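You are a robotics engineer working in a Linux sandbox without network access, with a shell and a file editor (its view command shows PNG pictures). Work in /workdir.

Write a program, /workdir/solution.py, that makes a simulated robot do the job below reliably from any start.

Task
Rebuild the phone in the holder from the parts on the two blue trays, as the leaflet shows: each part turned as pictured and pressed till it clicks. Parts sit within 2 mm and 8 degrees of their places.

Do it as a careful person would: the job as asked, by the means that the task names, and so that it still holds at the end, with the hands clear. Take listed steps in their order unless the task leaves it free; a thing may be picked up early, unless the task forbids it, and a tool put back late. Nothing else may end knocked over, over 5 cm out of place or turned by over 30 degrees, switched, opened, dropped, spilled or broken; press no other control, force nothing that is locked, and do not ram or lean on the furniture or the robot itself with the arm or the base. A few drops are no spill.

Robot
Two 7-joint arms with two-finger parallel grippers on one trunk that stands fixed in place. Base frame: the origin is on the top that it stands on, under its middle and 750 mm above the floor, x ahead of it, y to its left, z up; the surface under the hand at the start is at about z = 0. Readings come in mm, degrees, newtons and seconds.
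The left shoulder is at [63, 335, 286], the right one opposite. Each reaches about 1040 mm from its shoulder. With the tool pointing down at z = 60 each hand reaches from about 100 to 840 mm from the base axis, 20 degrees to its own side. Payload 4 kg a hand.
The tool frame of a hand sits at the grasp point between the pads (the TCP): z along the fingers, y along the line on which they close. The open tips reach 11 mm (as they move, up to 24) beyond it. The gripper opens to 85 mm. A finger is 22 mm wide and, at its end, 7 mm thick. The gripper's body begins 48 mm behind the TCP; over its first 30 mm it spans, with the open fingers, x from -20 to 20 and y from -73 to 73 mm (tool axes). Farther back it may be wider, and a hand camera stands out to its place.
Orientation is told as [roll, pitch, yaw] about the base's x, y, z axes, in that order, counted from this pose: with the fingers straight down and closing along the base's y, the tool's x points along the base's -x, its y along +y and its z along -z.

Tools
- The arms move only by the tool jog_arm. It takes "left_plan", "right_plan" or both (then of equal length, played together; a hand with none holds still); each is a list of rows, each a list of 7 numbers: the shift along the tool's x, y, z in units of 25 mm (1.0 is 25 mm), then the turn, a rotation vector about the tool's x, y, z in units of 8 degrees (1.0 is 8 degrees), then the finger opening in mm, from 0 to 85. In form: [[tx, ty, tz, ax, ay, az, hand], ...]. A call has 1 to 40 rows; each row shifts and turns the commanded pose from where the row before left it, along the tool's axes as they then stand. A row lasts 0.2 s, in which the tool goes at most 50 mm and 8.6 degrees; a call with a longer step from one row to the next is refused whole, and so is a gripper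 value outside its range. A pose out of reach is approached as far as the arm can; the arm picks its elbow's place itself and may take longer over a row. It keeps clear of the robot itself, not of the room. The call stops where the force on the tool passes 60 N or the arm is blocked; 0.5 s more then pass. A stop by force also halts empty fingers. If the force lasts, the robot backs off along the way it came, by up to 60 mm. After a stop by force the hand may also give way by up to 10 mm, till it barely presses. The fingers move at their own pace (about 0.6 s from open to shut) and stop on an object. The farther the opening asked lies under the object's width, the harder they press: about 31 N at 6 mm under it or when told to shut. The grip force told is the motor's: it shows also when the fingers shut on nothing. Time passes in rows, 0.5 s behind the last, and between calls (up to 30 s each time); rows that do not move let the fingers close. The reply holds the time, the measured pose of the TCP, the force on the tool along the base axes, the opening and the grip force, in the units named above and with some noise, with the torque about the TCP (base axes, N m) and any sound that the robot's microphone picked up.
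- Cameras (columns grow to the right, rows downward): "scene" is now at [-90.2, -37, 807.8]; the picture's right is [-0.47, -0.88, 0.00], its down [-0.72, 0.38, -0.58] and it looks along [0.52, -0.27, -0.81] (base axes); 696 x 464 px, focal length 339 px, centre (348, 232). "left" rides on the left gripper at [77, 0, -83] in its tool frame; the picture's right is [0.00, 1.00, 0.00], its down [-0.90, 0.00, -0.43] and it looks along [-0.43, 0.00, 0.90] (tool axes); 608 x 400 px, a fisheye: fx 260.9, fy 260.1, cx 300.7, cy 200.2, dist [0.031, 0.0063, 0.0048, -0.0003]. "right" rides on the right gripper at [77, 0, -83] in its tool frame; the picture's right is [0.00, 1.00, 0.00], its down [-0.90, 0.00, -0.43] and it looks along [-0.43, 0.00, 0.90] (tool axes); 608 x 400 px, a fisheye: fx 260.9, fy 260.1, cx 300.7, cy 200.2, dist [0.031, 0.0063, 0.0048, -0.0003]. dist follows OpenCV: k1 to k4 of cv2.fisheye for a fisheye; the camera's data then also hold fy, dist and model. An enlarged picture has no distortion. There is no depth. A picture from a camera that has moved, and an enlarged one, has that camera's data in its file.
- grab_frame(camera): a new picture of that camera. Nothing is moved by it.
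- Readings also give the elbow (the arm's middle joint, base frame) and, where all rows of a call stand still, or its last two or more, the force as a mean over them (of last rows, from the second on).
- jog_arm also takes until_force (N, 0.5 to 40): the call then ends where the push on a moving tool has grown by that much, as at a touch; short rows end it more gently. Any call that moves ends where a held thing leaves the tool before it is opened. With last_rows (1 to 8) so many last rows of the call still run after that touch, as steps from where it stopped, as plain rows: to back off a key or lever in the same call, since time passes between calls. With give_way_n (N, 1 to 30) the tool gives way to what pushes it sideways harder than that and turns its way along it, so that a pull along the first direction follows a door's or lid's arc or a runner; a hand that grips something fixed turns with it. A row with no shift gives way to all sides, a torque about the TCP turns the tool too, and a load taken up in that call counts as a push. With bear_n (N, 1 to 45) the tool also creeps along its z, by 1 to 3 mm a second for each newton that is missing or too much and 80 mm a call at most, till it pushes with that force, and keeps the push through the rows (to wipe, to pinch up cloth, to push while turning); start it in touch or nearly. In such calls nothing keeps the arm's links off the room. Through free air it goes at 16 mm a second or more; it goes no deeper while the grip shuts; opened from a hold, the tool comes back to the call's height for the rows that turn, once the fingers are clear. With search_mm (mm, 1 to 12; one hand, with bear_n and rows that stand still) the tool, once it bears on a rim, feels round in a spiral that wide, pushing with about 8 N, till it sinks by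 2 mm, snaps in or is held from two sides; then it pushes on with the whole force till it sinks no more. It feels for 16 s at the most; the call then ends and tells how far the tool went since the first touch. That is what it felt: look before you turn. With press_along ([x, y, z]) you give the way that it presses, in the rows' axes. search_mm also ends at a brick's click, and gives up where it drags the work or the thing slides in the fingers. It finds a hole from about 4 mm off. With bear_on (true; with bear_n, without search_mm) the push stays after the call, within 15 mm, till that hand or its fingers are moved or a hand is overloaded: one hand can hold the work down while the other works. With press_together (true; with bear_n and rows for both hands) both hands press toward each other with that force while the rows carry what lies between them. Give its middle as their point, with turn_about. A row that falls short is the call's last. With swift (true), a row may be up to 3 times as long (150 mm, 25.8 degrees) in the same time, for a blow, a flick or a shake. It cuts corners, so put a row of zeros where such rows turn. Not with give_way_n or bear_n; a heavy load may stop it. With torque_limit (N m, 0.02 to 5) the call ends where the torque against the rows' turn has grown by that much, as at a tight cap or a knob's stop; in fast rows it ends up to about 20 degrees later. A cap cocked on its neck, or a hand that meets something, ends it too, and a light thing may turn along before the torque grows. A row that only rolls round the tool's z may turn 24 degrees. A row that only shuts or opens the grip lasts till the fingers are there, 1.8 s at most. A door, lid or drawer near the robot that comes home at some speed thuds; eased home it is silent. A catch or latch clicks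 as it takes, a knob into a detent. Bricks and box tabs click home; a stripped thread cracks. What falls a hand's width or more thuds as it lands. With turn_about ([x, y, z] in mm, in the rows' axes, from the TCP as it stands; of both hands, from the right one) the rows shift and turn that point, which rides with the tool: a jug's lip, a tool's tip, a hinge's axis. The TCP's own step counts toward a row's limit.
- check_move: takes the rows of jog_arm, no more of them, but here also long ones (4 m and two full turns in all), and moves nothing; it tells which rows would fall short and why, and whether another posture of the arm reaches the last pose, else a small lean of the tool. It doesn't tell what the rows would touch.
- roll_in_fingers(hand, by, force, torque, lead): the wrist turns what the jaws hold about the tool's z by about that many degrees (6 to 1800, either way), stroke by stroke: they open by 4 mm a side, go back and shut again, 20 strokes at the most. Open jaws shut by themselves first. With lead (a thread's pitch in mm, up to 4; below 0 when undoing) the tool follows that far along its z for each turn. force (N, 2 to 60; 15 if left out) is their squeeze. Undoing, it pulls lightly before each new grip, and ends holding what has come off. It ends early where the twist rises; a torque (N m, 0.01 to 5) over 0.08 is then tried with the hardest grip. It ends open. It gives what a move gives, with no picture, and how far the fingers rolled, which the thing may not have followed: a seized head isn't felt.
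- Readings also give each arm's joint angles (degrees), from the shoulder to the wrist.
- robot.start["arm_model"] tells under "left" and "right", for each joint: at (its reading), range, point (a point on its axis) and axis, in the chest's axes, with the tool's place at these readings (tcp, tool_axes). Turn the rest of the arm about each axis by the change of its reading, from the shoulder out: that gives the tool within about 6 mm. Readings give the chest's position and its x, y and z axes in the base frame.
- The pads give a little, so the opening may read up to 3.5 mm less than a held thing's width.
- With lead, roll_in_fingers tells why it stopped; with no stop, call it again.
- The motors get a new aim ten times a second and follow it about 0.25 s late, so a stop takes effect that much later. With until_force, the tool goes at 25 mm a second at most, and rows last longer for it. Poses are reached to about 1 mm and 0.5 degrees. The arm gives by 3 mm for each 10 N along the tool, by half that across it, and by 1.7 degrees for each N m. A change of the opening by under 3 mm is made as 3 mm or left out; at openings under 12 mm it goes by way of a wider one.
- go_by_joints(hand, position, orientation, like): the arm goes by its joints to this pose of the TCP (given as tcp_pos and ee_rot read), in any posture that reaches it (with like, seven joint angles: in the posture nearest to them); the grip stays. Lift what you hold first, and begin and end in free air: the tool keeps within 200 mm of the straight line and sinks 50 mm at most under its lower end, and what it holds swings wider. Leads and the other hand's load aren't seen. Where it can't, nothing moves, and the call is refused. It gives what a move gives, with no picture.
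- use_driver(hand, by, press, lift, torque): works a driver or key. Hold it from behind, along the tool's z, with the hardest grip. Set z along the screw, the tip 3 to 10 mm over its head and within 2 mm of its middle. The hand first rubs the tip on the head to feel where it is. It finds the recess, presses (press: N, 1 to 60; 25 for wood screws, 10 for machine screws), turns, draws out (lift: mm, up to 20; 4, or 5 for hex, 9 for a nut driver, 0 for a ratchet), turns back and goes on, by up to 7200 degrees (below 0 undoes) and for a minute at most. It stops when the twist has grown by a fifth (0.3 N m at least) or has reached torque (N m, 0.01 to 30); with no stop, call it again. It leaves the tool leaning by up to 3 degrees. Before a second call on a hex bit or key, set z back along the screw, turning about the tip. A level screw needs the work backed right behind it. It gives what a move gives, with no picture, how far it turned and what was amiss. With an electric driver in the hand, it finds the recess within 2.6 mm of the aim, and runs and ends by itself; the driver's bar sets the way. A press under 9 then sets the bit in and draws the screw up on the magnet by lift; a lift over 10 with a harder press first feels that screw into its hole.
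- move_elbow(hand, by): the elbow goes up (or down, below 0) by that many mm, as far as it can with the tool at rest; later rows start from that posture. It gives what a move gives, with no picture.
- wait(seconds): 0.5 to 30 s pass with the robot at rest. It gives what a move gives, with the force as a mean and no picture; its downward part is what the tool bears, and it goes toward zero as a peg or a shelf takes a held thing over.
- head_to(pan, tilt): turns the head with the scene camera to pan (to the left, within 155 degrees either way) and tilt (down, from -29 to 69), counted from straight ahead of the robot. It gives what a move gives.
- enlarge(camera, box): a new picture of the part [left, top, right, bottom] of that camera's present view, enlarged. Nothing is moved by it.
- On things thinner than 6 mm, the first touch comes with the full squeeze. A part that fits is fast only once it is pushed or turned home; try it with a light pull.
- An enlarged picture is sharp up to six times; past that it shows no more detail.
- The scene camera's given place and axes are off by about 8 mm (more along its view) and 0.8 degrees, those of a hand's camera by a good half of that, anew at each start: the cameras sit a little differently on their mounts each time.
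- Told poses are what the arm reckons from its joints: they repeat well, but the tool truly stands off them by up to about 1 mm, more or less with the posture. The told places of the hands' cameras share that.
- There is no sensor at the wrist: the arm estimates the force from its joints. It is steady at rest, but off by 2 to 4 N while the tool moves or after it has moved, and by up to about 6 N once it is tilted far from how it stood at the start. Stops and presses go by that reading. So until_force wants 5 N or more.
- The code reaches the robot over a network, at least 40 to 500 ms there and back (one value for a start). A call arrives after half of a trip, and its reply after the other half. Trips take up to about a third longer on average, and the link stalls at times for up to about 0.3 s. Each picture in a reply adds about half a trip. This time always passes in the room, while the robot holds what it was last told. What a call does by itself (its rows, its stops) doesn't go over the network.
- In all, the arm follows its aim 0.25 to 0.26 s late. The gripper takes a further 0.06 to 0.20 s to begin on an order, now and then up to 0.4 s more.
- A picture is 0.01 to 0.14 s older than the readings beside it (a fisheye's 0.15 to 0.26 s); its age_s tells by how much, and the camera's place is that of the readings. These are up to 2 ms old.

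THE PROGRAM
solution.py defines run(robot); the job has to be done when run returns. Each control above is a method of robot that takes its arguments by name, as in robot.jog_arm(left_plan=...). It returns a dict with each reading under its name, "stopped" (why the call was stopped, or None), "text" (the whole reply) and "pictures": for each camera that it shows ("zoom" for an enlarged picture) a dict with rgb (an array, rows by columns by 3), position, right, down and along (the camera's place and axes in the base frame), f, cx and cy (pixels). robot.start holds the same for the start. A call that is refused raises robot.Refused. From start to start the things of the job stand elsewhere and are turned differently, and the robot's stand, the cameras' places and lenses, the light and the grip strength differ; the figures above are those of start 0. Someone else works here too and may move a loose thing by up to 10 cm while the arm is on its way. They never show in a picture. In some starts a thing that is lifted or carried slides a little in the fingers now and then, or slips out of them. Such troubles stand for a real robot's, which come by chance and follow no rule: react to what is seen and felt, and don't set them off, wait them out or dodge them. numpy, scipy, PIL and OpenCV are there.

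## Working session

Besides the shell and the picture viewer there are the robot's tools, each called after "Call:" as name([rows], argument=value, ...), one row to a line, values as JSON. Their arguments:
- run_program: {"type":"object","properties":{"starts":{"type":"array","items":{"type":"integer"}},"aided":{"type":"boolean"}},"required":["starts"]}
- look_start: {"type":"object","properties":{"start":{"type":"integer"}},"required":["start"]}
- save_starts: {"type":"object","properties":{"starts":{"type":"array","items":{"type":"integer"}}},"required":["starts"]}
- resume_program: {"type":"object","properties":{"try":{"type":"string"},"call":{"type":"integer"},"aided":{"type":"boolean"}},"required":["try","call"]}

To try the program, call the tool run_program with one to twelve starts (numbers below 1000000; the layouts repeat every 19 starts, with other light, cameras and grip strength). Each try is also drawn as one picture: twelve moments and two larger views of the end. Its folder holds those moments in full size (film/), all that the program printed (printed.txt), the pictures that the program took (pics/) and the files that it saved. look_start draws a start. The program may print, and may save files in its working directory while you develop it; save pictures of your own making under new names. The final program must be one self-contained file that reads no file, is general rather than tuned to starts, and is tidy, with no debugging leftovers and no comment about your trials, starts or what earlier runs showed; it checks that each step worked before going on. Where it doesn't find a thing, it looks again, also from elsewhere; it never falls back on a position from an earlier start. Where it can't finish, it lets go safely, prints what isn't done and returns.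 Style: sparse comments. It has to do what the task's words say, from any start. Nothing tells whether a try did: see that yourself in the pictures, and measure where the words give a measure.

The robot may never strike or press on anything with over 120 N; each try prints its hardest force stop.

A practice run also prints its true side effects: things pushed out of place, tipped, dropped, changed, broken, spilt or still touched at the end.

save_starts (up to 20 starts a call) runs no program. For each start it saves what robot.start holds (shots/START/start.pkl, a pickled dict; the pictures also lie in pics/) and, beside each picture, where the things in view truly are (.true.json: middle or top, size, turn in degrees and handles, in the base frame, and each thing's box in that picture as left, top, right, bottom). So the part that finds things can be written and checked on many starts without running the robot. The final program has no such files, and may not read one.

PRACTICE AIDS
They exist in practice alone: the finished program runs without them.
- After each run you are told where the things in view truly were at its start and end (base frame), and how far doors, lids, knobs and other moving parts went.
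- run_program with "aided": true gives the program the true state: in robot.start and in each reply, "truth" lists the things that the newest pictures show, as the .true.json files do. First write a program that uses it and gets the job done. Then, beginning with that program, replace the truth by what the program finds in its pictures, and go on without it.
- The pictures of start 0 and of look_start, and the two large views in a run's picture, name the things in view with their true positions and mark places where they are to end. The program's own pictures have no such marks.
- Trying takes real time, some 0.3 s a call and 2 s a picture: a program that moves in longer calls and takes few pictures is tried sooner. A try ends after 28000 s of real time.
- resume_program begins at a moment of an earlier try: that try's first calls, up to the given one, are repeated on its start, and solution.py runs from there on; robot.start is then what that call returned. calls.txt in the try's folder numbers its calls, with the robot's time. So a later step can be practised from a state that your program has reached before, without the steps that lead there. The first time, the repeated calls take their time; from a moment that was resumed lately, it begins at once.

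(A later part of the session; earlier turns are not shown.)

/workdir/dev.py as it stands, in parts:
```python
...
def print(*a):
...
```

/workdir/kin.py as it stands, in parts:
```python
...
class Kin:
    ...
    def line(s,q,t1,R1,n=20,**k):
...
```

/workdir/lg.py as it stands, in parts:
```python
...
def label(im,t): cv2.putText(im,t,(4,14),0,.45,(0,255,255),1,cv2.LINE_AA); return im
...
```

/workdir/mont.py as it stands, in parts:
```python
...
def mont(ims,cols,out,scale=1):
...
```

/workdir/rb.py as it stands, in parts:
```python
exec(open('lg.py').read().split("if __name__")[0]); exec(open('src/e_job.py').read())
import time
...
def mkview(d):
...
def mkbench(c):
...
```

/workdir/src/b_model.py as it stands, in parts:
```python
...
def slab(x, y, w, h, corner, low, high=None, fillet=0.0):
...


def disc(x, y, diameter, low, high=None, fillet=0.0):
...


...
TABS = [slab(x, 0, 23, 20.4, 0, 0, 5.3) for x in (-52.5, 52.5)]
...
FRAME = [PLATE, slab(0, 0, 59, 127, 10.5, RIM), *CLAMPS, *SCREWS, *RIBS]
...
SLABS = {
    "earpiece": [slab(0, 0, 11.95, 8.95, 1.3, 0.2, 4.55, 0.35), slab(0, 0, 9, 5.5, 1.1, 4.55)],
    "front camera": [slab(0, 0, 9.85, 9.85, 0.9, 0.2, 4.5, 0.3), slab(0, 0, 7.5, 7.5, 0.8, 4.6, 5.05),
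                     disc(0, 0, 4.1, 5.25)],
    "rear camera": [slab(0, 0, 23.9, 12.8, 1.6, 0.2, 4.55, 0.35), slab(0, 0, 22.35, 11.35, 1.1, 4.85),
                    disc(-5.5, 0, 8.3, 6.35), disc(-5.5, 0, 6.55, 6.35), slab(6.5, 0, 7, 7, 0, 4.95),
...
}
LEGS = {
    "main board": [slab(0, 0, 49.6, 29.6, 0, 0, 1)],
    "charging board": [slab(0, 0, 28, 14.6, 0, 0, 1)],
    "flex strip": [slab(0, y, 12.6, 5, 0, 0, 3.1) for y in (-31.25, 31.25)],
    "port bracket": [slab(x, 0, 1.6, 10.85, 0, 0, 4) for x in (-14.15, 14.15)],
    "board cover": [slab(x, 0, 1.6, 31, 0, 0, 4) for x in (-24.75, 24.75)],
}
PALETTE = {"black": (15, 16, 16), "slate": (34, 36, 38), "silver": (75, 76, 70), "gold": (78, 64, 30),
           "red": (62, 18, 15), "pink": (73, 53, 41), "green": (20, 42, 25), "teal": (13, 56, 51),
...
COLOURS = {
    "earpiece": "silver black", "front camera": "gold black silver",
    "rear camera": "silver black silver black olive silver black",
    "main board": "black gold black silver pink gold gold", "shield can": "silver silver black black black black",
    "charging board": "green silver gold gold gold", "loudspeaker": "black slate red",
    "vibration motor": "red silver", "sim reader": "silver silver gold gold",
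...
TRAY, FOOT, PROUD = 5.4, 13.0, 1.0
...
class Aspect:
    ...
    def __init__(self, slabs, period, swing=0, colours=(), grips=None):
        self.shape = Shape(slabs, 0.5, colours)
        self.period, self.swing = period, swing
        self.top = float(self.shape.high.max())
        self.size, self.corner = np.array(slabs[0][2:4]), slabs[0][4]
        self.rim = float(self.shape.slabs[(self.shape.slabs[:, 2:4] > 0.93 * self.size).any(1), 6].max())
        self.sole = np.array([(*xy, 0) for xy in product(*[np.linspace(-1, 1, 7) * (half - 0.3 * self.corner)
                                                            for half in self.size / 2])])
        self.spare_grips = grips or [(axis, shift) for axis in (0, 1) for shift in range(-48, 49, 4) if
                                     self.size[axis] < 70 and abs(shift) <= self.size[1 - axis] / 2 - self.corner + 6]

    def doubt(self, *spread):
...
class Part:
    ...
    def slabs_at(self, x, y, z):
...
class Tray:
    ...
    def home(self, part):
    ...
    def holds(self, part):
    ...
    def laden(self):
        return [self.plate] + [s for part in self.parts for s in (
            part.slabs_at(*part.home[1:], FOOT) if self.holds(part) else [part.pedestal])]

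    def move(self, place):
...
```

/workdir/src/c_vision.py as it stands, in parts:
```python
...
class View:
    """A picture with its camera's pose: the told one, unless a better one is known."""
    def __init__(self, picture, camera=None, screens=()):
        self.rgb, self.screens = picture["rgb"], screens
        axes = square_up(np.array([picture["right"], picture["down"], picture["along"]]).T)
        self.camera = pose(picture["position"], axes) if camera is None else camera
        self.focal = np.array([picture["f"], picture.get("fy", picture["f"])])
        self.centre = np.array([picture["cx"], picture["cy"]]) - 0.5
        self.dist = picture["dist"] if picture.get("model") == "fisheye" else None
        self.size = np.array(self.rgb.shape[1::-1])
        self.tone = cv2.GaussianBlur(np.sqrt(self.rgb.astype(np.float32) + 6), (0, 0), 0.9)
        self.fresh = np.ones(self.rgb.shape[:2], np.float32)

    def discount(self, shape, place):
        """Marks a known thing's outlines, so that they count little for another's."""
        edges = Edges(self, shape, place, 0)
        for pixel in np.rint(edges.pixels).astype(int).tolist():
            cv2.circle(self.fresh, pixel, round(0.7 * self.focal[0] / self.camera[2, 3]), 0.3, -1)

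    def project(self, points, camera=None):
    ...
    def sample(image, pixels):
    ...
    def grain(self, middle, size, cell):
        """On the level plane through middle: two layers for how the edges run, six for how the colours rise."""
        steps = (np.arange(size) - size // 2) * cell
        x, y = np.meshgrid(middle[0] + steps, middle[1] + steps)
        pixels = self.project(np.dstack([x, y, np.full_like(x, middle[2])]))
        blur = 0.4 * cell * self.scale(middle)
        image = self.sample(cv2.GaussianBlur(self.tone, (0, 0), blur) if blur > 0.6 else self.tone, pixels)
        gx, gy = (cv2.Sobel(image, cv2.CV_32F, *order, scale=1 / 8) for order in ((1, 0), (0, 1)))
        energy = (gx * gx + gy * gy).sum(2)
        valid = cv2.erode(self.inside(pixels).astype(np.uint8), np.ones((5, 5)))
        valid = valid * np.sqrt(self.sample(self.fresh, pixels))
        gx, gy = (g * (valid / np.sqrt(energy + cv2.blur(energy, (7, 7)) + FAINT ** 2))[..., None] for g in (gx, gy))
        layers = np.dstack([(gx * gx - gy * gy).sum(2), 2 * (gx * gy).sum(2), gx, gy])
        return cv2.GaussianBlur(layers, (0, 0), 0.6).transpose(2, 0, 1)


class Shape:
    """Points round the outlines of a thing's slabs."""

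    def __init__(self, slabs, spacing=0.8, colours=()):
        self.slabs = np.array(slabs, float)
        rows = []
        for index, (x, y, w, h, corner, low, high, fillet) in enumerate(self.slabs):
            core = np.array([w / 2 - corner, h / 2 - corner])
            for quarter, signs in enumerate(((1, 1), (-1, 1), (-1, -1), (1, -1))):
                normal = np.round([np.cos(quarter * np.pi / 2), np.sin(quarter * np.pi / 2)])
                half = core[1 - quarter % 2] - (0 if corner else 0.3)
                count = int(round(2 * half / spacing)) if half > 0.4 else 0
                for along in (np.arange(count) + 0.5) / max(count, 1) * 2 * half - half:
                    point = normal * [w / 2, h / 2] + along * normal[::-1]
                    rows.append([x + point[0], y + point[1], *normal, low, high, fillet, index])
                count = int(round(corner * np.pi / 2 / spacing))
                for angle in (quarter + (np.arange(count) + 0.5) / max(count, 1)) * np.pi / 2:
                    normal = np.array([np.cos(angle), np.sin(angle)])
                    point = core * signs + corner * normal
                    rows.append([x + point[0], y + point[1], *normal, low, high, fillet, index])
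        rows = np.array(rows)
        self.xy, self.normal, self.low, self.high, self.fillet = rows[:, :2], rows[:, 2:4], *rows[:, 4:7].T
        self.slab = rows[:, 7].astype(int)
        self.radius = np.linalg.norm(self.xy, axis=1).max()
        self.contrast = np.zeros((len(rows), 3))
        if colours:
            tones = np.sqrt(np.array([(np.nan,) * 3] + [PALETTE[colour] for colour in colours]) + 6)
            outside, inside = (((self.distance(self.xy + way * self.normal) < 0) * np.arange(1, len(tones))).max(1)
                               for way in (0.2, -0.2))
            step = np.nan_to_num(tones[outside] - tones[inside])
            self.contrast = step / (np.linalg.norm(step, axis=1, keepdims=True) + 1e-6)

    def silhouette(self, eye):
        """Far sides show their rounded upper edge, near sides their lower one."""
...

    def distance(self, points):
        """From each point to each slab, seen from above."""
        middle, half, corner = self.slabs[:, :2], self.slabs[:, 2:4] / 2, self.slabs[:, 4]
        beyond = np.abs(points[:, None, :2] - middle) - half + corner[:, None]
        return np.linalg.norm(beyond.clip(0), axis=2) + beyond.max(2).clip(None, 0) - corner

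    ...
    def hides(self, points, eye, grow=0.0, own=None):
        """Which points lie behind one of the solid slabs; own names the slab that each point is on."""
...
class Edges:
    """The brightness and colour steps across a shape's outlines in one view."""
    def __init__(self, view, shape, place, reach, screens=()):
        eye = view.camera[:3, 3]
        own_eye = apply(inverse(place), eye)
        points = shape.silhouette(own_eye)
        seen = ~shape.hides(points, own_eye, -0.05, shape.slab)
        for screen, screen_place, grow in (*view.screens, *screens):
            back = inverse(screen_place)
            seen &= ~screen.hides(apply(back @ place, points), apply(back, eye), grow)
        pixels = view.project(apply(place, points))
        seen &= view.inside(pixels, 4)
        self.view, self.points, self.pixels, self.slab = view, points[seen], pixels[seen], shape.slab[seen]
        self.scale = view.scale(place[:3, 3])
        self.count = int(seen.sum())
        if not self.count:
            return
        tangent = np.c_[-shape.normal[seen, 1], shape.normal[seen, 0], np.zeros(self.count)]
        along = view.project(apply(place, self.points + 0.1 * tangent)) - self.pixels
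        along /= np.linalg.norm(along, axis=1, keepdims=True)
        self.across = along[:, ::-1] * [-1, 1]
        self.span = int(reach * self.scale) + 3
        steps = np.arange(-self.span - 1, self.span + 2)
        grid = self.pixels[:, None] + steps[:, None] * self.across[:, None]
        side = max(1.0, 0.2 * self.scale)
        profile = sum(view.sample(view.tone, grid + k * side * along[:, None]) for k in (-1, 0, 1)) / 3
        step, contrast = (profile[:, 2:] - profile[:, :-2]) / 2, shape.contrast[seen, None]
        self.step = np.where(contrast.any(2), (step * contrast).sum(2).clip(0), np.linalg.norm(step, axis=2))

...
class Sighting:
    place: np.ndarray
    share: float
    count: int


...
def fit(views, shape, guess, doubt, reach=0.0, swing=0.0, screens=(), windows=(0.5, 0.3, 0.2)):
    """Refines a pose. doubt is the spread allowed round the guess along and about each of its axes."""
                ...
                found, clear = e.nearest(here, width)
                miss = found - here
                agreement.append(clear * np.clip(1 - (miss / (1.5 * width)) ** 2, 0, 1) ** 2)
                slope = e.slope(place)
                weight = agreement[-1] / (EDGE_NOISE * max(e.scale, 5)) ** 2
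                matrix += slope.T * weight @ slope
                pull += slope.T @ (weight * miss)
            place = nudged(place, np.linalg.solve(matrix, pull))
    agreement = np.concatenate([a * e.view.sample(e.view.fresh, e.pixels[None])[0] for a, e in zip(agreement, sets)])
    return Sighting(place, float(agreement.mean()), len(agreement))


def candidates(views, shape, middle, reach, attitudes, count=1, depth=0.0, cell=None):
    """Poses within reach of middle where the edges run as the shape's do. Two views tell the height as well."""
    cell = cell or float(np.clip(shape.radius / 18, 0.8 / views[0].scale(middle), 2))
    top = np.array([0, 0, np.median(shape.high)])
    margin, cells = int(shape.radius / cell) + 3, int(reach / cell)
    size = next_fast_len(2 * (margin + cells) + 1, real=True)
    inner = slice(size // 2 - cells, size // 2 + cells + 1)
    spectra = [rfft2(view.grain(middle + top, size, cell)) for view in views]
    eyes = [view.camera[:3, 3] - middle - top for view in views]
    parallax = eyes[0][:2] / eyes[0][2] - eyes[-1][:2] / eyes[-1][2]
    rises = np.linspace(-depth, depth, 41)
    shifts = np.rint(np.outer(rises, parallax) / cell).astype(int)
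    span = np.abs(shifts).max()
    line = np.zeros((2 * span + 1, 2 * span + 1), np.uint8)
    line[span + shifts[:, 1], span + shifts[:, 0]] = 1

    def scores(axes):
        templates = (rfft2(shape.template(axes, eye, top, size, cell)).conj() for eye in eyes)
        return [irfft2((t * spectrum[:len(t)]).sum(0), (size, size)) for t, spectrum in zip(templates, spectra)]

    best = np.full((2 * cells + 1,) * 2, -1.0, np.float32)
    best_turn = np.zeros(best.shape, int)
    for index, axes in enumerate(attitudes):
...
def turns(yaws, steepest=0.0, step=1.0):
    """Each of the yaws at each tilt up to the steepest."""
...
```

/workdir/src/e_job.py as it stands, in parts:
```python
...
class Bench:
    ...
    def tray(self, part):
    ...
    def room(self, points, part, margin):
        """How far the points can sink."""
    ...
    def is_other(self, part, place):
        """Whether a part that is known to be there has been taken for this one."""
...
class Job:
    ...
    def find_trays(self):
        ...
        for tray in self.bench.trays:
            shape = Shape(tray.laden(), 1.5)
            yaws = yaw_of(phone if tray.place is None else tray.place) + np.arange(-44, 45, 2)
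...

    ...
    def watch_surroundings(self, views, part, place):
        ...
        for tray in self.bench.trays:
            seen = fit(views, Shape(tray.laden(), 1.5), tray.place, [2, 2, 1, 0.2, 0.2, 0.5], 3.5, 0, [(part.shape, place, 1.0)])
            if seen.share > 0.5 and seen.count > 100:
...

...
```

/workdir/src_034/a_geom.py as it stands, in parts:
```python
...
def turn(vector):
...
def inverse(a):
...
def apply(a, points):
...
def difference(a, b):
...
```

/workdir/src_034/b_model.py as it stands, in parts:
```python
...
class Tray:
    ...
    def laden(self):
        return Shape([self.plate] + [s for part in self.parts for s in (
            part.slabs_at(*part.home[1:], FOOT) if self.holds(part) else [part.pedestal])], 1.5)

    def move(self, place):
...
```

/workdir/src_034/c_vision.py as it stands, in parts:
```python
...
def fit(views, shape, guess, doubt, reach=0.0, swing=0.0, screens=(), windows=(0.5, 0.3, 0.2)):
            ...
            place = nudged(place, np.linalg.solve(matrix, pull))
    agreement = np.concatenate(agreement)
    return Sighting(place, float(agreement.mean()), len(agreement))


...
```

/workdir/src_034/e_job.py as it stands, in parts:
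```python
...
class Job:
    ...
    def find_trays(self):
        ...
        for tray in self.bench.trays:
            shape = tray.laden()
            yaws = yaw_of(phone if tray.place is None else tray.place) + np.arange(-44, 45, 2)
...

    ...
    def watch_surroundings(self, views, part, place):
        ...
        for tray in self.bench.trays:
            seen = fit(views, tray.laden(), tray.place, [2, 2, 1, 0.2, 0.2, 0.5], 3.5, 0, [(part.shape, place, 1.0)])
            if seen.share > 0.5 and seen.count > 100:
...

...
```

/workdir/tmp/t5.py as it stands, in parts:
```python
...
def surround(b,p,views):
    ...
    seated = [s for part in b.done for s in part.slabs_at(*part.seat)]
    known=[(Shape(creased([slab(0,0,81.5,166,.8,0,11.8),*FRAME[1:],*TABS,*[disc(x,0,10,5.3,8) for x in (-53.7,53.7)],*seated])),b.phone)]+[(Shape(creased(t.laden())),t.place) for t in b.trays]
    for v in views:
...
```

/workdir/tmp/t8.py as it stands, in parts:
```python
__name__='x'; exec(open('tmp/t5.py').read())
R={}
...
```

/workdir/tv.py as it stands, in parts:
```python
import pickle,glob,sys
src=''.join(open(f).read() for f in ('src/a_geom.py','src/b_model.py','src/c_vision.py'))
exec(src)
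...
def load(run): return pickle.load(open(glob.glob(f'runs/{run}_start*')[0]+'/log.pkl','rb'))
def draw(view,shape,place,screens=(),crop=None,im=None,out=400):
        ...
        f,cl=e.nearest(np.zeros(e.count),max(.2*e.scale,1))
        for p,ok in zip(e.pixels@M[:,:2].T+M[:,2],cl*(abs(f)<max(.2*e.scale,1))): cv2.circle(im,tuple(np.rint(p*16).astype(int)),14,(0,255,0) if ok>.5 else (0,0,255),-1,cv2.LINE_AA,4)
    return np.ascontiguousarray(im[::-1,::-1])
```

View /workdir/tmp/a.png

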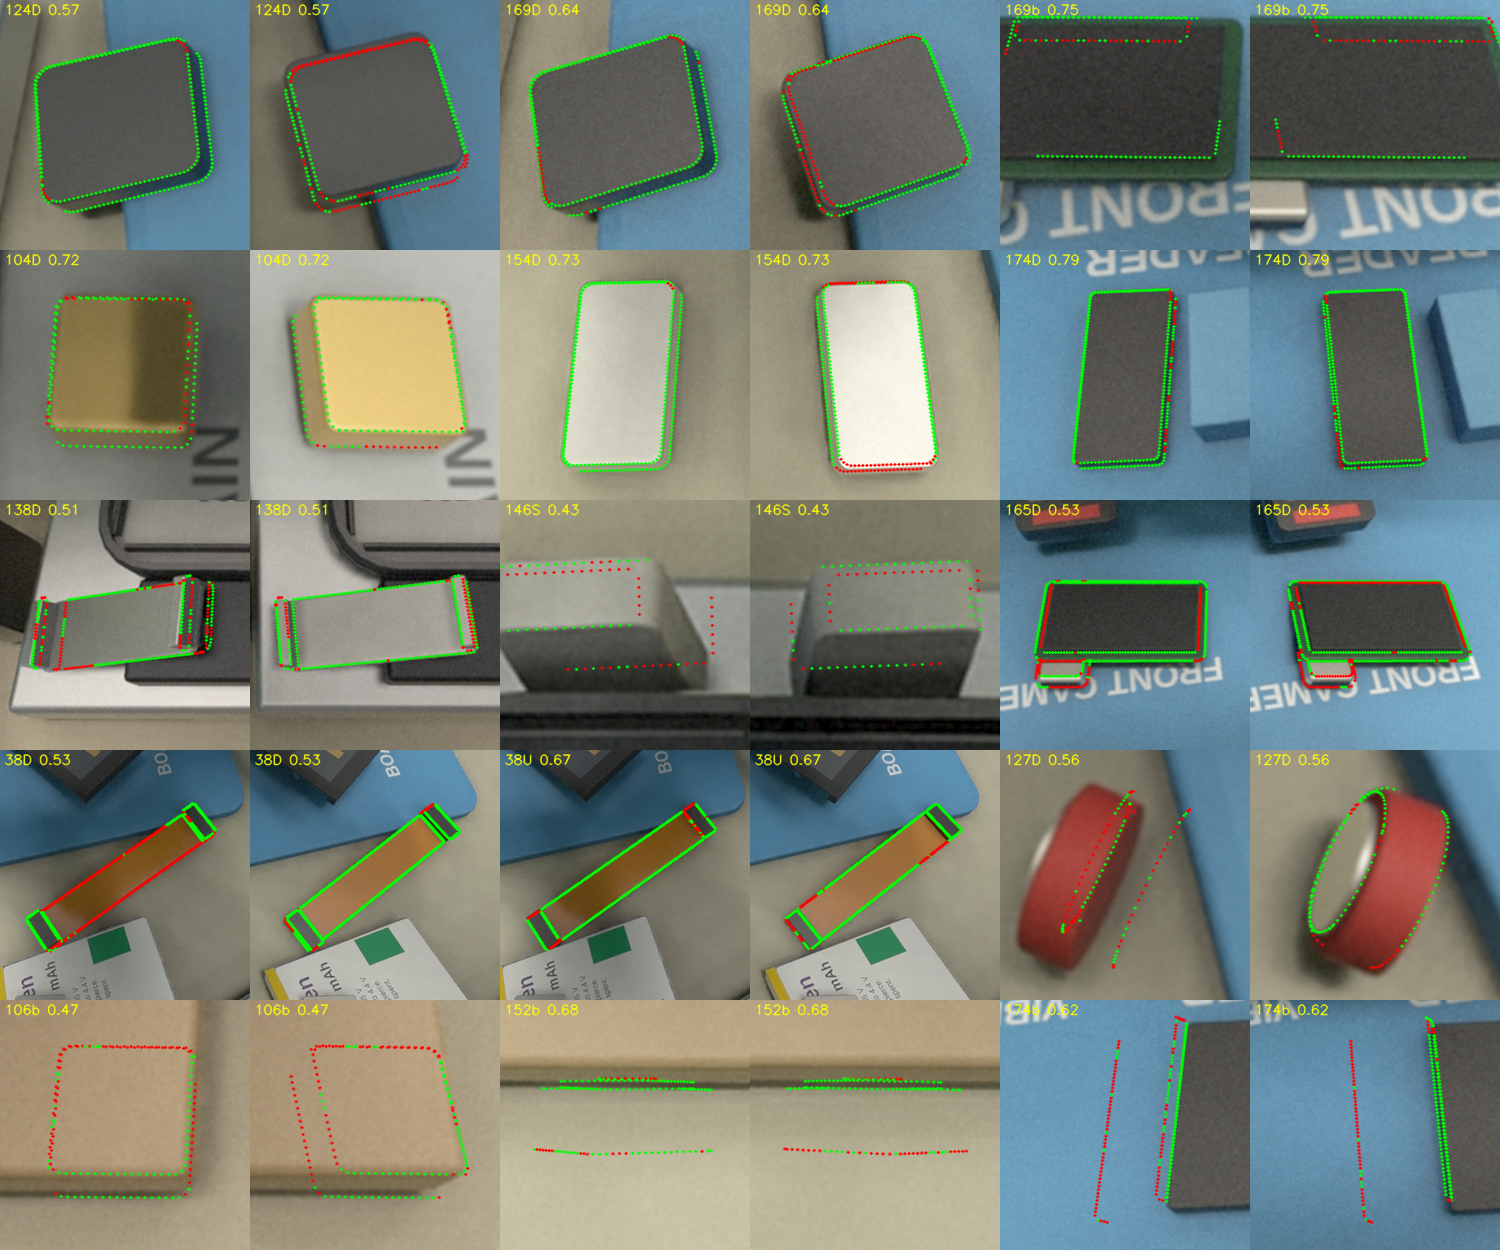

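```bash
cd /workdir; cp src_034/b_model.py src_034/c_vision.py src_034/e_job.py src/; python - <<'P'
s=open('src/c_vision.py').read()
s=s.replace('''(0, 0), 0.9)

    def project''','''(0, 0), 0.9)
        self.fresh = np.ones(self.rgb.shape[:2], np.float32)

    def discount(self, shape, place):
        """Marks a known thing's edges, so that they count little for another's."""
        for pixel in np.rint(Edges(self, shape, place, 0).pixels).astype(int).tolist():
            cv2.circle(self.fresh, pixel, round(0.7 * self.focal[0] / self.camera[2, 3]), 0.3, -1)

    def project''')
s=s.replace('''        valid = cv2.erode(self.inside(pixels).astype(np.uint8), np.ones((5, 5)))
''','''        valid = cv2.erode(self.inside(pixels).astype(np.uint8), np.ones((5, 5))) * self.sample(self.fresh, pixels) ** 0.5
''')
s=s.replace('''    """Points round the outlines of a thing's slabs."""

    def __init__(self, slabs, spacing=0.8, colours=()):
        self.slabs = np.array(slabs, float)
''','''    """Points round a thing's slabs. It shows their outlines; if wired, also their creases and upright edges."""

    def __init__(self, slabs, spacing=0.8, colours=(), wired=False):
        self.slabs, self.spacing, self.wired = np.array(slabs, float), spacing, wired
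''')
a=s.index("        self.contrast = np.zeros((len(rows), 3))"); b=s.index("    def distance(self, points):")
s=s[:a]+'''        self.contrast = np.zeros((2, len(rows), 3))
        if colours:
            tones = np.sqrt(np.array([(np.nan,) * 3] + [PALETTE[colour] for colour in colours]) + 6)
            for below, nearness in enumerate((100 + self.slabs[:, 6], 100 - self.slabs[:, 5])):
                outside, inside = (np.c_[np.ones(len(rows)), (self.distance(self.xy + way * self.normal) < 0)
                                         * (nearness + np.arange(len(slabs)) / 1000)].argmax(1) for way in (0.2, -0.2))
                step = np.nan_to_num(tones[outside] - tones[inside]) * (1 - 2 * below)
                self.contrast[below] = step / (np.linalg.norm(step, axis=1, keepdims=True) + 1e-6)

    def edges(self, eye):
        """What shows from eye: points, their tangents, and the colour steps across them."""
        outward, upward = ((eye[:2] - self.xy) * self.normal).sum(1), eye[2] - self.high
        near, above, below = outward > 0, upward > 0, eye[2] < self.low
        thick = self.high - self.low
        creased = near & self.wired & (thick > 2)
        upper = np.where(thick > 0.05, (near != above) | creased, above)
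        lower = (thick > 0.05) & ((near != below) | creased)
        slant = np.where(near == above, 0.7, np.abs([upward, outward]) / np.hypot(outward, upward))
        inset, sunk = self.fillet * (1 - slant)
        points = [np.c_[self.xy - inset[:, None] * self.normal, self.high - sunk][upper], np.c_[self.xy, self.low][lower]]
        source = np.r_[np.flatnonzero(upper), np.flatnonzero(lower)]
        tangents = np.c_[self.normal[source, ::-1] * [-1, 1], np.zeros(len(source))]
        contrast = (self.contrast[0] * above[:, None] + self.contrast[1] * below[:, None])[source]
        if self.wired:
            body = np.flatnonzero(self.slab == 0)
            for index in body[near[body] != np.roll(near[body], 1)]:
                heights = np.arange(self.low[index] + 0.3, self.high[index] - 0.3, self.spacing)
                points.append(np.c_[np.tile(self.xy[index], (len(heights), 1)), heights])
                source = np.r_[source, np.full(len(heights), index)]
        points, extra = np.vstack(points), len(source) - len(tangents)
        tangents, contrast = np.r_[tangents, np.tile([0, 0, 1], (extra, 1))], np.r_[contrast, np.zeros((extra, 3))]
        seen = ~self.hides(points, eye, -0.05, self.slab[source])
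        return points[seen], tangents[seen], contrast[seen]

    def template(self, axes, eye, top, size, cell):
        """The edges as View.grain would show them, turned by axes about the point top."""
        points, tangents, contrast = self.edges(eye @ axes + top)
        flatten = np.c_[np.eye(2), -eye[:2] / eye[2]] @ axes
        column, row = np.rint(flatten @ (points - top).T / cell).astype(int) % size
        x, y = flatten @ tangents.T
        layers = [*np.array([y * y - x * x, -2 * x * y]) / (np.hypot(x, y) + 1e-6)]
        if contrast.any():
            layers += [*1.5 * contrast.T * y, *-1.5 * contrast.T * x]
        template = [np.bincount(row * size + column, layer / len(x), size * size) for layer in layers]
        return np.array(template, np.float32).reshape(-1, size, size)

'''+s[b:]
s=s.replace('''        own_eye = apply(inverse(place), eye)
        points = shape.silhouette(own_eye)
        seen = ~shape.hides(points, own_eye, -0.05, shape.slab)
        for screen, screen_place, grow in (*view.screens, *screens):
            back = inverse(screen_place)
            seen &= ~screen.hides(apply(back @ place, points), apply(back, eye), grow)
        pixels = view.project(apply(place, points))
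        seen &= view.inside(pixels, 4)
        self.view, self.points, self.pixels, self.slab = view, points[seen], pixels[seen], shape.slab[seen]
''','''        points, tangents, contrast = shape.edges(apply(inverse(place), eye))
        pixels = view.project(apply(place, points))
        seen = view.inside(pixels, 4)
        for screen, screen_place, grow in (*view.screens, *screens):
            back = inverse(screen_place)
            seen &= ~screen.hides(apply(back @ place, points), apply(back, eye), grow)
        self.view, self.points, self.pixels = view, points[seen], pixels[seen]
''')
s=s.replace('''        tangent = np.c_[-shape.normal[seen, 1], shape.normal[seen, 0], np.zeros(self.count)]
        along = view.project(apply(place, self.points + 0.1 * tangent)) - self.pixels
        along /= np.linalg.norm(along, axis=1, keepdims=True)
''','''        along = (view.project(apply(place, self.points + 0.1 * tangents[seen])) - self.pixels) / (0.1 * self.scale)
        self.length = np.linalg.norm(along, axis=1) + 1e-6
        along /= self.length[:, None]
''')
s=s.replace("shape.contrast[seen, None]","contrast[seen, None]")
s=s.replace('''    share: float
    count: int
''','''    share: float    # of its edges that the pictures bear out
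    count: int
    weakest: float = 0.0    # the share on the side where it is least
''')
s=s.replace('''    agreement = np.concatenate(agreement)
    return Sighting(place, float(agreement.mean()), len(agreement))
''','''    agreement = np.concatenate([a * e.view.sample(e.view.fresh, e.pixels[None])[0] for a, e in zip(agreement, sets)])
    length = np.concatenate([e.length for e in sets])
    outward = np.vstack([e.across * np.sign(((e.pixels - e.pixels.mean(0)) * e.across).sum(1))[:, None] for e in sets])
    sides = (np.array([turn([0, 0, angle])[0, :2] for angle in range(0, 360, 30)]) @ outward.T).clip(0) ** 6 * length
    weakest = (sides @ agreement / (sides.sum(1) + 1)).min()
    return Sighting(place, np.average(agreement, weights=length), len(length), weakest)
''')
s=s.replace('''    top = np.array([0, 0, np.median(shape.high)])''','''    top = np.array([0, 0, np.median(shape.high)])''')
s=s.replace('''    line[span + shifts[:, 1], span + shifts[:, 0]] = 1
''','''    line[span + shifts[:, 1], span + shifts[:, 0]] = 1
''')
open('src/c_vision.py','w').write(s)

s=open('src/b_model.py').read()
s=s.replace('''PALETTE = {''','''LEGS = {
    "main board": [slab(0, 0, 49.6, 29.6, 0, 0, 1)],
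    "charging board": [slab(0, 0, 28.8, 15.2, 0, 0, 1)],
    "flex strip": [slab(0, y, 12.6, 5, 0, 0, 3.1) for y in (-31.25, 31.25)],
    "port bracket": [slab(x, 0, 1.6, 10.85, 0, 0, 4) for x in (-14.15, 14.15)],
    "board cover": [slab(x, 0, 1.6, 31, 0, 0, 4) for x in (-24.75, 24.75)],
}
PALETTE = {''')
s=s.replace('''        self.top = float(self.shape.high.max())
''','''        legs = LEGS.get(self.name, [])
        leg_colour = "silver" if self.name == "port bracket" else "black"
        self.whole = Shape(SLABS[self.name] + legs, 0.5, COLOURS[self.name].split() + [leg_colour] * len(legs), True)
        self.top = float(self.shape.high.max())
''')
s=s.replace('''        return Shape([self.plate] + [s for part in self.parts for s in (
            part.slabs_at(*part.home[1:], FOOT) if self.holds(part) else [part.pedestal])], 1.5)
''','''        return [self.plate] + [s for part in self.parts for s in (
            part.pedestal, *(part.slabs_at(*part.home[1:], FOOT) if self.holds(part) else ()))]
''')
open('src/b_model.py','w').write(s)
s=open('src/e_job.py').read()
s=s.replace("shape = tray.laden()","shape = Shape(tray.laden(), 1.5)").replace("seen = fit(views, tray.laden(), tray.place,","seen = fit(views, Shape(tray.laden(), 1.5), tray.place,")
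open('src/e_job.py','w').write(s)

s=open('tmp/t5.py').read()
s=s.replace("Shape(creased([slab(0,0,81.5,166,.8,0,11.8),*FRAME[1:],*TABS,*[disc(x,0,10,5.3,8) for x in (-53.7,53.7)],*seated]))","Shape([slab(0,0,81.5,166,.8,0,11.8),*FRAME[1:],*TABS,*[disc(x,0,10,5.3,8) for x in (-53.7,53.7)],*seated],wired=True)").replace("Shape(creased(t.laden()))","Shape(t.laden(),wired=True)")
open('tmp/t5.py','w').write(s)
P
cat > tmp/t6.py <<'P'
__name__='x'; exec(open('tmp/t5.py').read())
cv2.setNumThreads(1)
def faces(part):
    out=[(0,np.eye(3)),(1,turn([180,0,0]))]
    for axis in (0,1):
        if part.size[1-axis]<19 and (axis==0 or part.period>=180):
            out+=[(2,turn(np.eye(3)[axis]*a)) for a in ((90,-90) if part.period==360 else (90,))]
    return out
def rec(views,part,face,i,spot,reach):
    shape=part.whole
    steepest = min(46, np.degrees(np.arctan(14 / part.size.min())) + 9) if i<2 else 31
    period=(part.period or 1) if i<2 else 360
    rough=[a@face for a in turns(np.arange(0,period,7.5),steepest,11 if steepest<30 else 15)]
    slight=turns((-4,-2,0,2,4) if period>1 else [0],12,4)
    def fitted(guess): return fit(views, shape, guess, part.doubt(3, 3, 3, 8, 8, 5), windows=(1, 0.7, 0.5, 0.3))
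    found=[]
    for sc,place in candidates(views, shape, spot, reach, rough, 4, 15, max(0.9, shape.radius / 16)):
        near=[nudge@place[:3,:3] for nudge in slight]
        top=np.array([0,0,np.median(shape.high)])
        sc2,place=candidates(views,shape,apply(place,top)-top,3+shape.radius/13,near,1,5,max(.4,shape.radius/36))[0]
        s=fitted(place); s.sc=sc,sc2
        s.each=[fit([v],shape,s.place,part.doubt(.6,.6,.6,2,2,1)) for v in views]
        found.append(s)
    return found
def one(k):
    c=SET[k]; b,p=mkbench(c); views=[mkview(d) for d in c['views']]; surround(b,p,views); out=[]; t=time.time()
    box=np.vstack([p.sole,p.sole+[0,0,p.rim]])
    for i,face in faces(p):
        for s in rec(views,p,face,i,c['spot'],40):
            gap=[b.room(apply(s.place,box),p,m) for m in (-1.5,0,1.5)]
            tilt=np.degrees(np.arccos(s.place[2,2]))
            out.append(dict(i=0 if tilt<60 else 1 if tilt>120 else 2,tilt=tilt,place=s.place,share=s.share,weak=s.weakest,count=s.count,sc=s.sc,each=[(e.share,e.weakest,e.count) for e in s.each],places=[e.place for e in s.each],gap=gap,other=b.is_other(p,s.place),mid=apply(s.place,[0,0,p.top/2])))
    return out,time.time()-t
if sys.argv[0].endswith('t6.py'):
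  part=int(sys.argv[1]); sel=eval(sys.argv[2]); res={}
  for k in sel[part::2]:
    res[k]=one(k); pickle.dump(res,open(f'tmp/r6_{part}.pkl','wb'))
P
cat > tmp/t7.py <<'P'
import pickle,numpy as np,sys
exec(open('src/a_geom.py').read())
SET=pickle.load(open('tmp/set.pkl','rb')); R={}
for i in (0,1): R.update(pickle.load(open(f'tmp/r6_{i}.pkl','rb')))
for k in sorted(R):
    c=SET[k]; out,t=R[k]; tr=c['truth']
    for o in out: o['ok']=np.linalg.norm(o['mid'][:2]-tr[:2])<4; o['s'],o['w'],_=np.mean(o['each'],0); o['g']=min(o['gap'],key=abs); o['q']=o['s']+o['w']
    f=lambda o:f"{'UDSS'[o['i']]}{'*' if o['ok'] else ''} {o['s']:.2f} {o['w']:.2f} t{o['tilt']:.0f} g{o['g']:.0f}{'o' if o['other'] else ''}"
    good=[max(g,key=lambda o:o['q']) for i in range(4) if (g:=[o for o in out if o['ok'] and o['i']==i])]
    bad=sorted([o for o in out if not o['ok'] and abs(o['g'])<4],key=lambda o:-o['q'])[:1]
    print(k,c['name'][:8],int(tr[4]) if c['present'] else '-',f'{t:.0f}s',' | '.join(map(f,good+bad)))
P
export OMP_NUM_THREADS=1 OPENBLAS_NUM_THREADS=1; SEL="[33,38,103,104,114,124,127,130,138,146,151,154,165,169,174,105,106,115,116,126,139,140,147,152,155,156,166,167]"; (timeout 560 python tmp/t6.py 0 "$SEL" & timeout 560 python tmp/t6.py 1 "$SEL"; wait) ; python tmp/t7.py
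```

```text
33 flex str 169 29s U 0.57 0.35 t10 g-4
38 flex str 171 32s D* 0.74 0.54 t171 g-1 | U 0.57 0.38 t6 g-2
103 front ca 48 20s U* 0.69 0.51 t45 g-1 | D* 0.72 0.44 t133 g-1 | D 0.50 0.20 t174 g-4
104 front ca 180 19s U* 0.49 0.35 t2 g-0 | D* 0.81 0.65 t177 g-0 | S* 0.38 0.10 t98 g-6 | U 0.16 0.11 t43 g1
105 front ca - 29s 
106 front ca - 24s D 0.58 0.11 t156 g-2
114 shield c 90 34s U 0.26 0.17 t26 g0
115 shield c - 39s U 0.21 0.12 t33 g-4
116 shield c - 38s D 0.42 0.09 t146 g-1
124 loudspea 180 90s U* 0.30 0.07 t48 g-16 | D* 0.49 0.25 t157 g-4 | S 0.36 0.18 t113 g2
126 loudspea - 81s D 0.42 0.21 t148 g-3
127 vibratio 90 16s D* 0.36 0.12 t124 g-0 | D 0.25 0.06 t166 g2
130 sim read 55 36s U* 0.38 0.27 t55 g0 | S 0.42 0.07 t74 g-3
138 port bra 157 40s U* 0.49 0.37 t19 g-4 | D* 0.48 0.32 t173 g-1 | D 0.32 0.20 t157 g-3
139 port bra - 37s D 0.33 0.17 t128 g4
146 earpiece 90 40s U* 0.34 0.16 t38 g-7 | D* 0.42 0.13 t145 g-3 | S* 0.42 0.13 t85 g1 | U 0.39 0.14 t30 g-1
147 earpiece - 37s D 0.37 0.20 t155 g1
151 front ca 180 27s D* 0.86 0.54 t178 g-1 | S* 0.37 0.14 t97 g-3 | S 0.47 0.14 t89 g-0
154 rear cam 180 58s D* 0.93 0.75 t180 g1 | D 0.26 0.13 t148 g0
155 rear cam - 62s D 0.28 0.17 t157 g-1
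165 charging 166 80s U* 0.36 0.22 t26 g-4 | D* 0.65 0.45 t162 g-1 | D 0.21 0.10 t134 g-2
169 loudspea 180 76s U* 0.54 0.30 t1 g-0 | D* 0.79 0.66 t178 g-1 | S 0.51 0.17 t104 g2
174 sim read 180 37s U* 0.56 0.43 t1 g-0 | D* 0.78 0.64 t177 g-2 | D 0.39 0.15 t151 g-4
```

```bash
cd /workdir; sed -i 's/        for p,ok in zip(e.pixels/        for p,ok in zip(e.pixels/' tv.py; cat > tmp/t9.py <<'P'
exec(open('tmp/t6.py').read())
ims=[]
for k in map(int,sys.argv[1:]):
    c=SET[k]; b,p=mkbench(c); views=[mkview(d) for d in c['views']]; surround(b,p,views); tr=c['truth']; shape=p.whole; top=np.array([0,0,np.median(shape.high)])
    att=[turn([0,0,a])@turn([tr[4]+d,0,0])@turn([0,0,y]) for a in range(0,360,6) for y in (0,90,180,270) for d in (-4,4)]
    found=[]
    for sc,place in candidates(views,shape,np.array(tr[:3],float)-top,4,att,3,5,.5):
        s=fit(views, shape, place, p.doubt(3, 3, 3, 8, 8, 5), windows=(1, 0.7, 0.5, 0.3)); s.each=[fit([v],shape,s.place,p.doubt(.6,.6,.6,2,2,1)) for v in views]; s.sc=sc; found.append(s)
    s=max(found,key=lambda s:sum(e.share+e.weakest for e in s.each))
    cell=max(0.9, shape.radius / 16)
    own=candidates(views,shape,apply(s.place,top)-top,2,[s.place[:3,:3]],1,5,cell)[0][0]
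    R={}
    for i in (0,1): R.update(pickle.load(open(f'tmp/r6_{i}.pkl','rb')))
    print(k,c['name'],tr,apply(s.place,[0,0,p.top/2]),[(round(e.share,2),round(e.weakest,2)) for e in s.each],'diff',difference(s.each[0].place,s.each[1].place)[:3],'coarse own',round(own,2),'rivals',np.array([o['sc'][0] for o in R[k][0]]))
    for v,e in zip(views,s.each): ims.append(label(np.ascontiguousarray(draw(v,shape,e.place,out=250)),f"{k} {e.share:.2f}"))
mont(ims,6,'tmp/a.png')
P
python tmp/t9.py 33 114 124 127 138 146
```

```text
33 flex strip [278.0, -148.0, 5.0, 91.0, 169.0] [ 278.63 -147.64    4.36] [(np.float64(0.66), np.float64(0.47)), (np.float64(0.73), np.float64(0.58))] diff [-0.55 -0.16 -0.44] coarse own 0.45 rivals [0.29 0.28 0.27 0.26 0.42 0.33 0.32 0.3  0.3  0.29 0.28 0.28]
114 shield can [319.0, 12.0, 8.0, -79.0, 90.0] [318.8   10.24   7.22] [(np.float64(0.45), np.float64(0.08)), (np.float64(0.8), np.float64(0.18))] diff [-0.38  0.25  0.45] coarse own 0.29 rivals [0.22 0.22 0.21 0.2  0.31 0.3  0.28 0.26 0.31 0.3  0.3  0.29]
124 loudspeaker [232.0, 8.0, 8.0, 104.0, 180.0] [233.57   8.61   8.69] [(np.float64(0.85), np.float64(0.74)), (np.float64(0.52), np.float64(0.02))] diff [ 0.28 -0.22  0.86] coarse own 0.4 rivals [0.43 0.38 0.32 0.3  0.44 0.29 0.25 0.25 0.3  0.3  0.3  0.29 0.31 0.3  0.29 0.29 0.25 0.25 0.25 0.24 0.24 0.24 0.24 0.23]
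127 vibration motor [272.0, 9.0, 6.0, -24.0, 90.0] [272.82   9.27   5.01] [(np.float64(0.86), np.float64(0.56)), (np.float64(0.63), np.float64(0.45))] diff [ 0.34  0.17 -0.1 ] coarse own 0.3 rivals [0.38 0.37 0.35 0.34 0.25 0.24 0.24 0.22 0.36 0.33 0.33 0.32]
138 port bracket [226.0, -26.0, 19.0, -87.0, 157.0] [225.58 -26.59  16.96] [(np.float64(0.45), np.float64(0.29)), (np.float64(0.53), np.float64(0.26))] diff [-0.17 -0.12  0.75] coarse own 0.31 rivals [0.28 0.25 0.23 0.22 0.29 0.23 0.23 0.22 0.24 0.23 0.23 0.23]
146 earpiece [333.0, -66.0, 17.0, 101.0, 90.0] [332.57 -65.11  13.24] [(np.float64(0.41), np.float64(0.12)), (np.float64(0.35), np.float64(0.21))] diff [-0.03 -0.09  0.17] coarse own 0.37 rivals [0.37 0.35 0.34 0.32 0.24 0.23 0.23 0.22 0.38 0.38 0.38 0.38 0.29 0.27 0.27 0.26]
```

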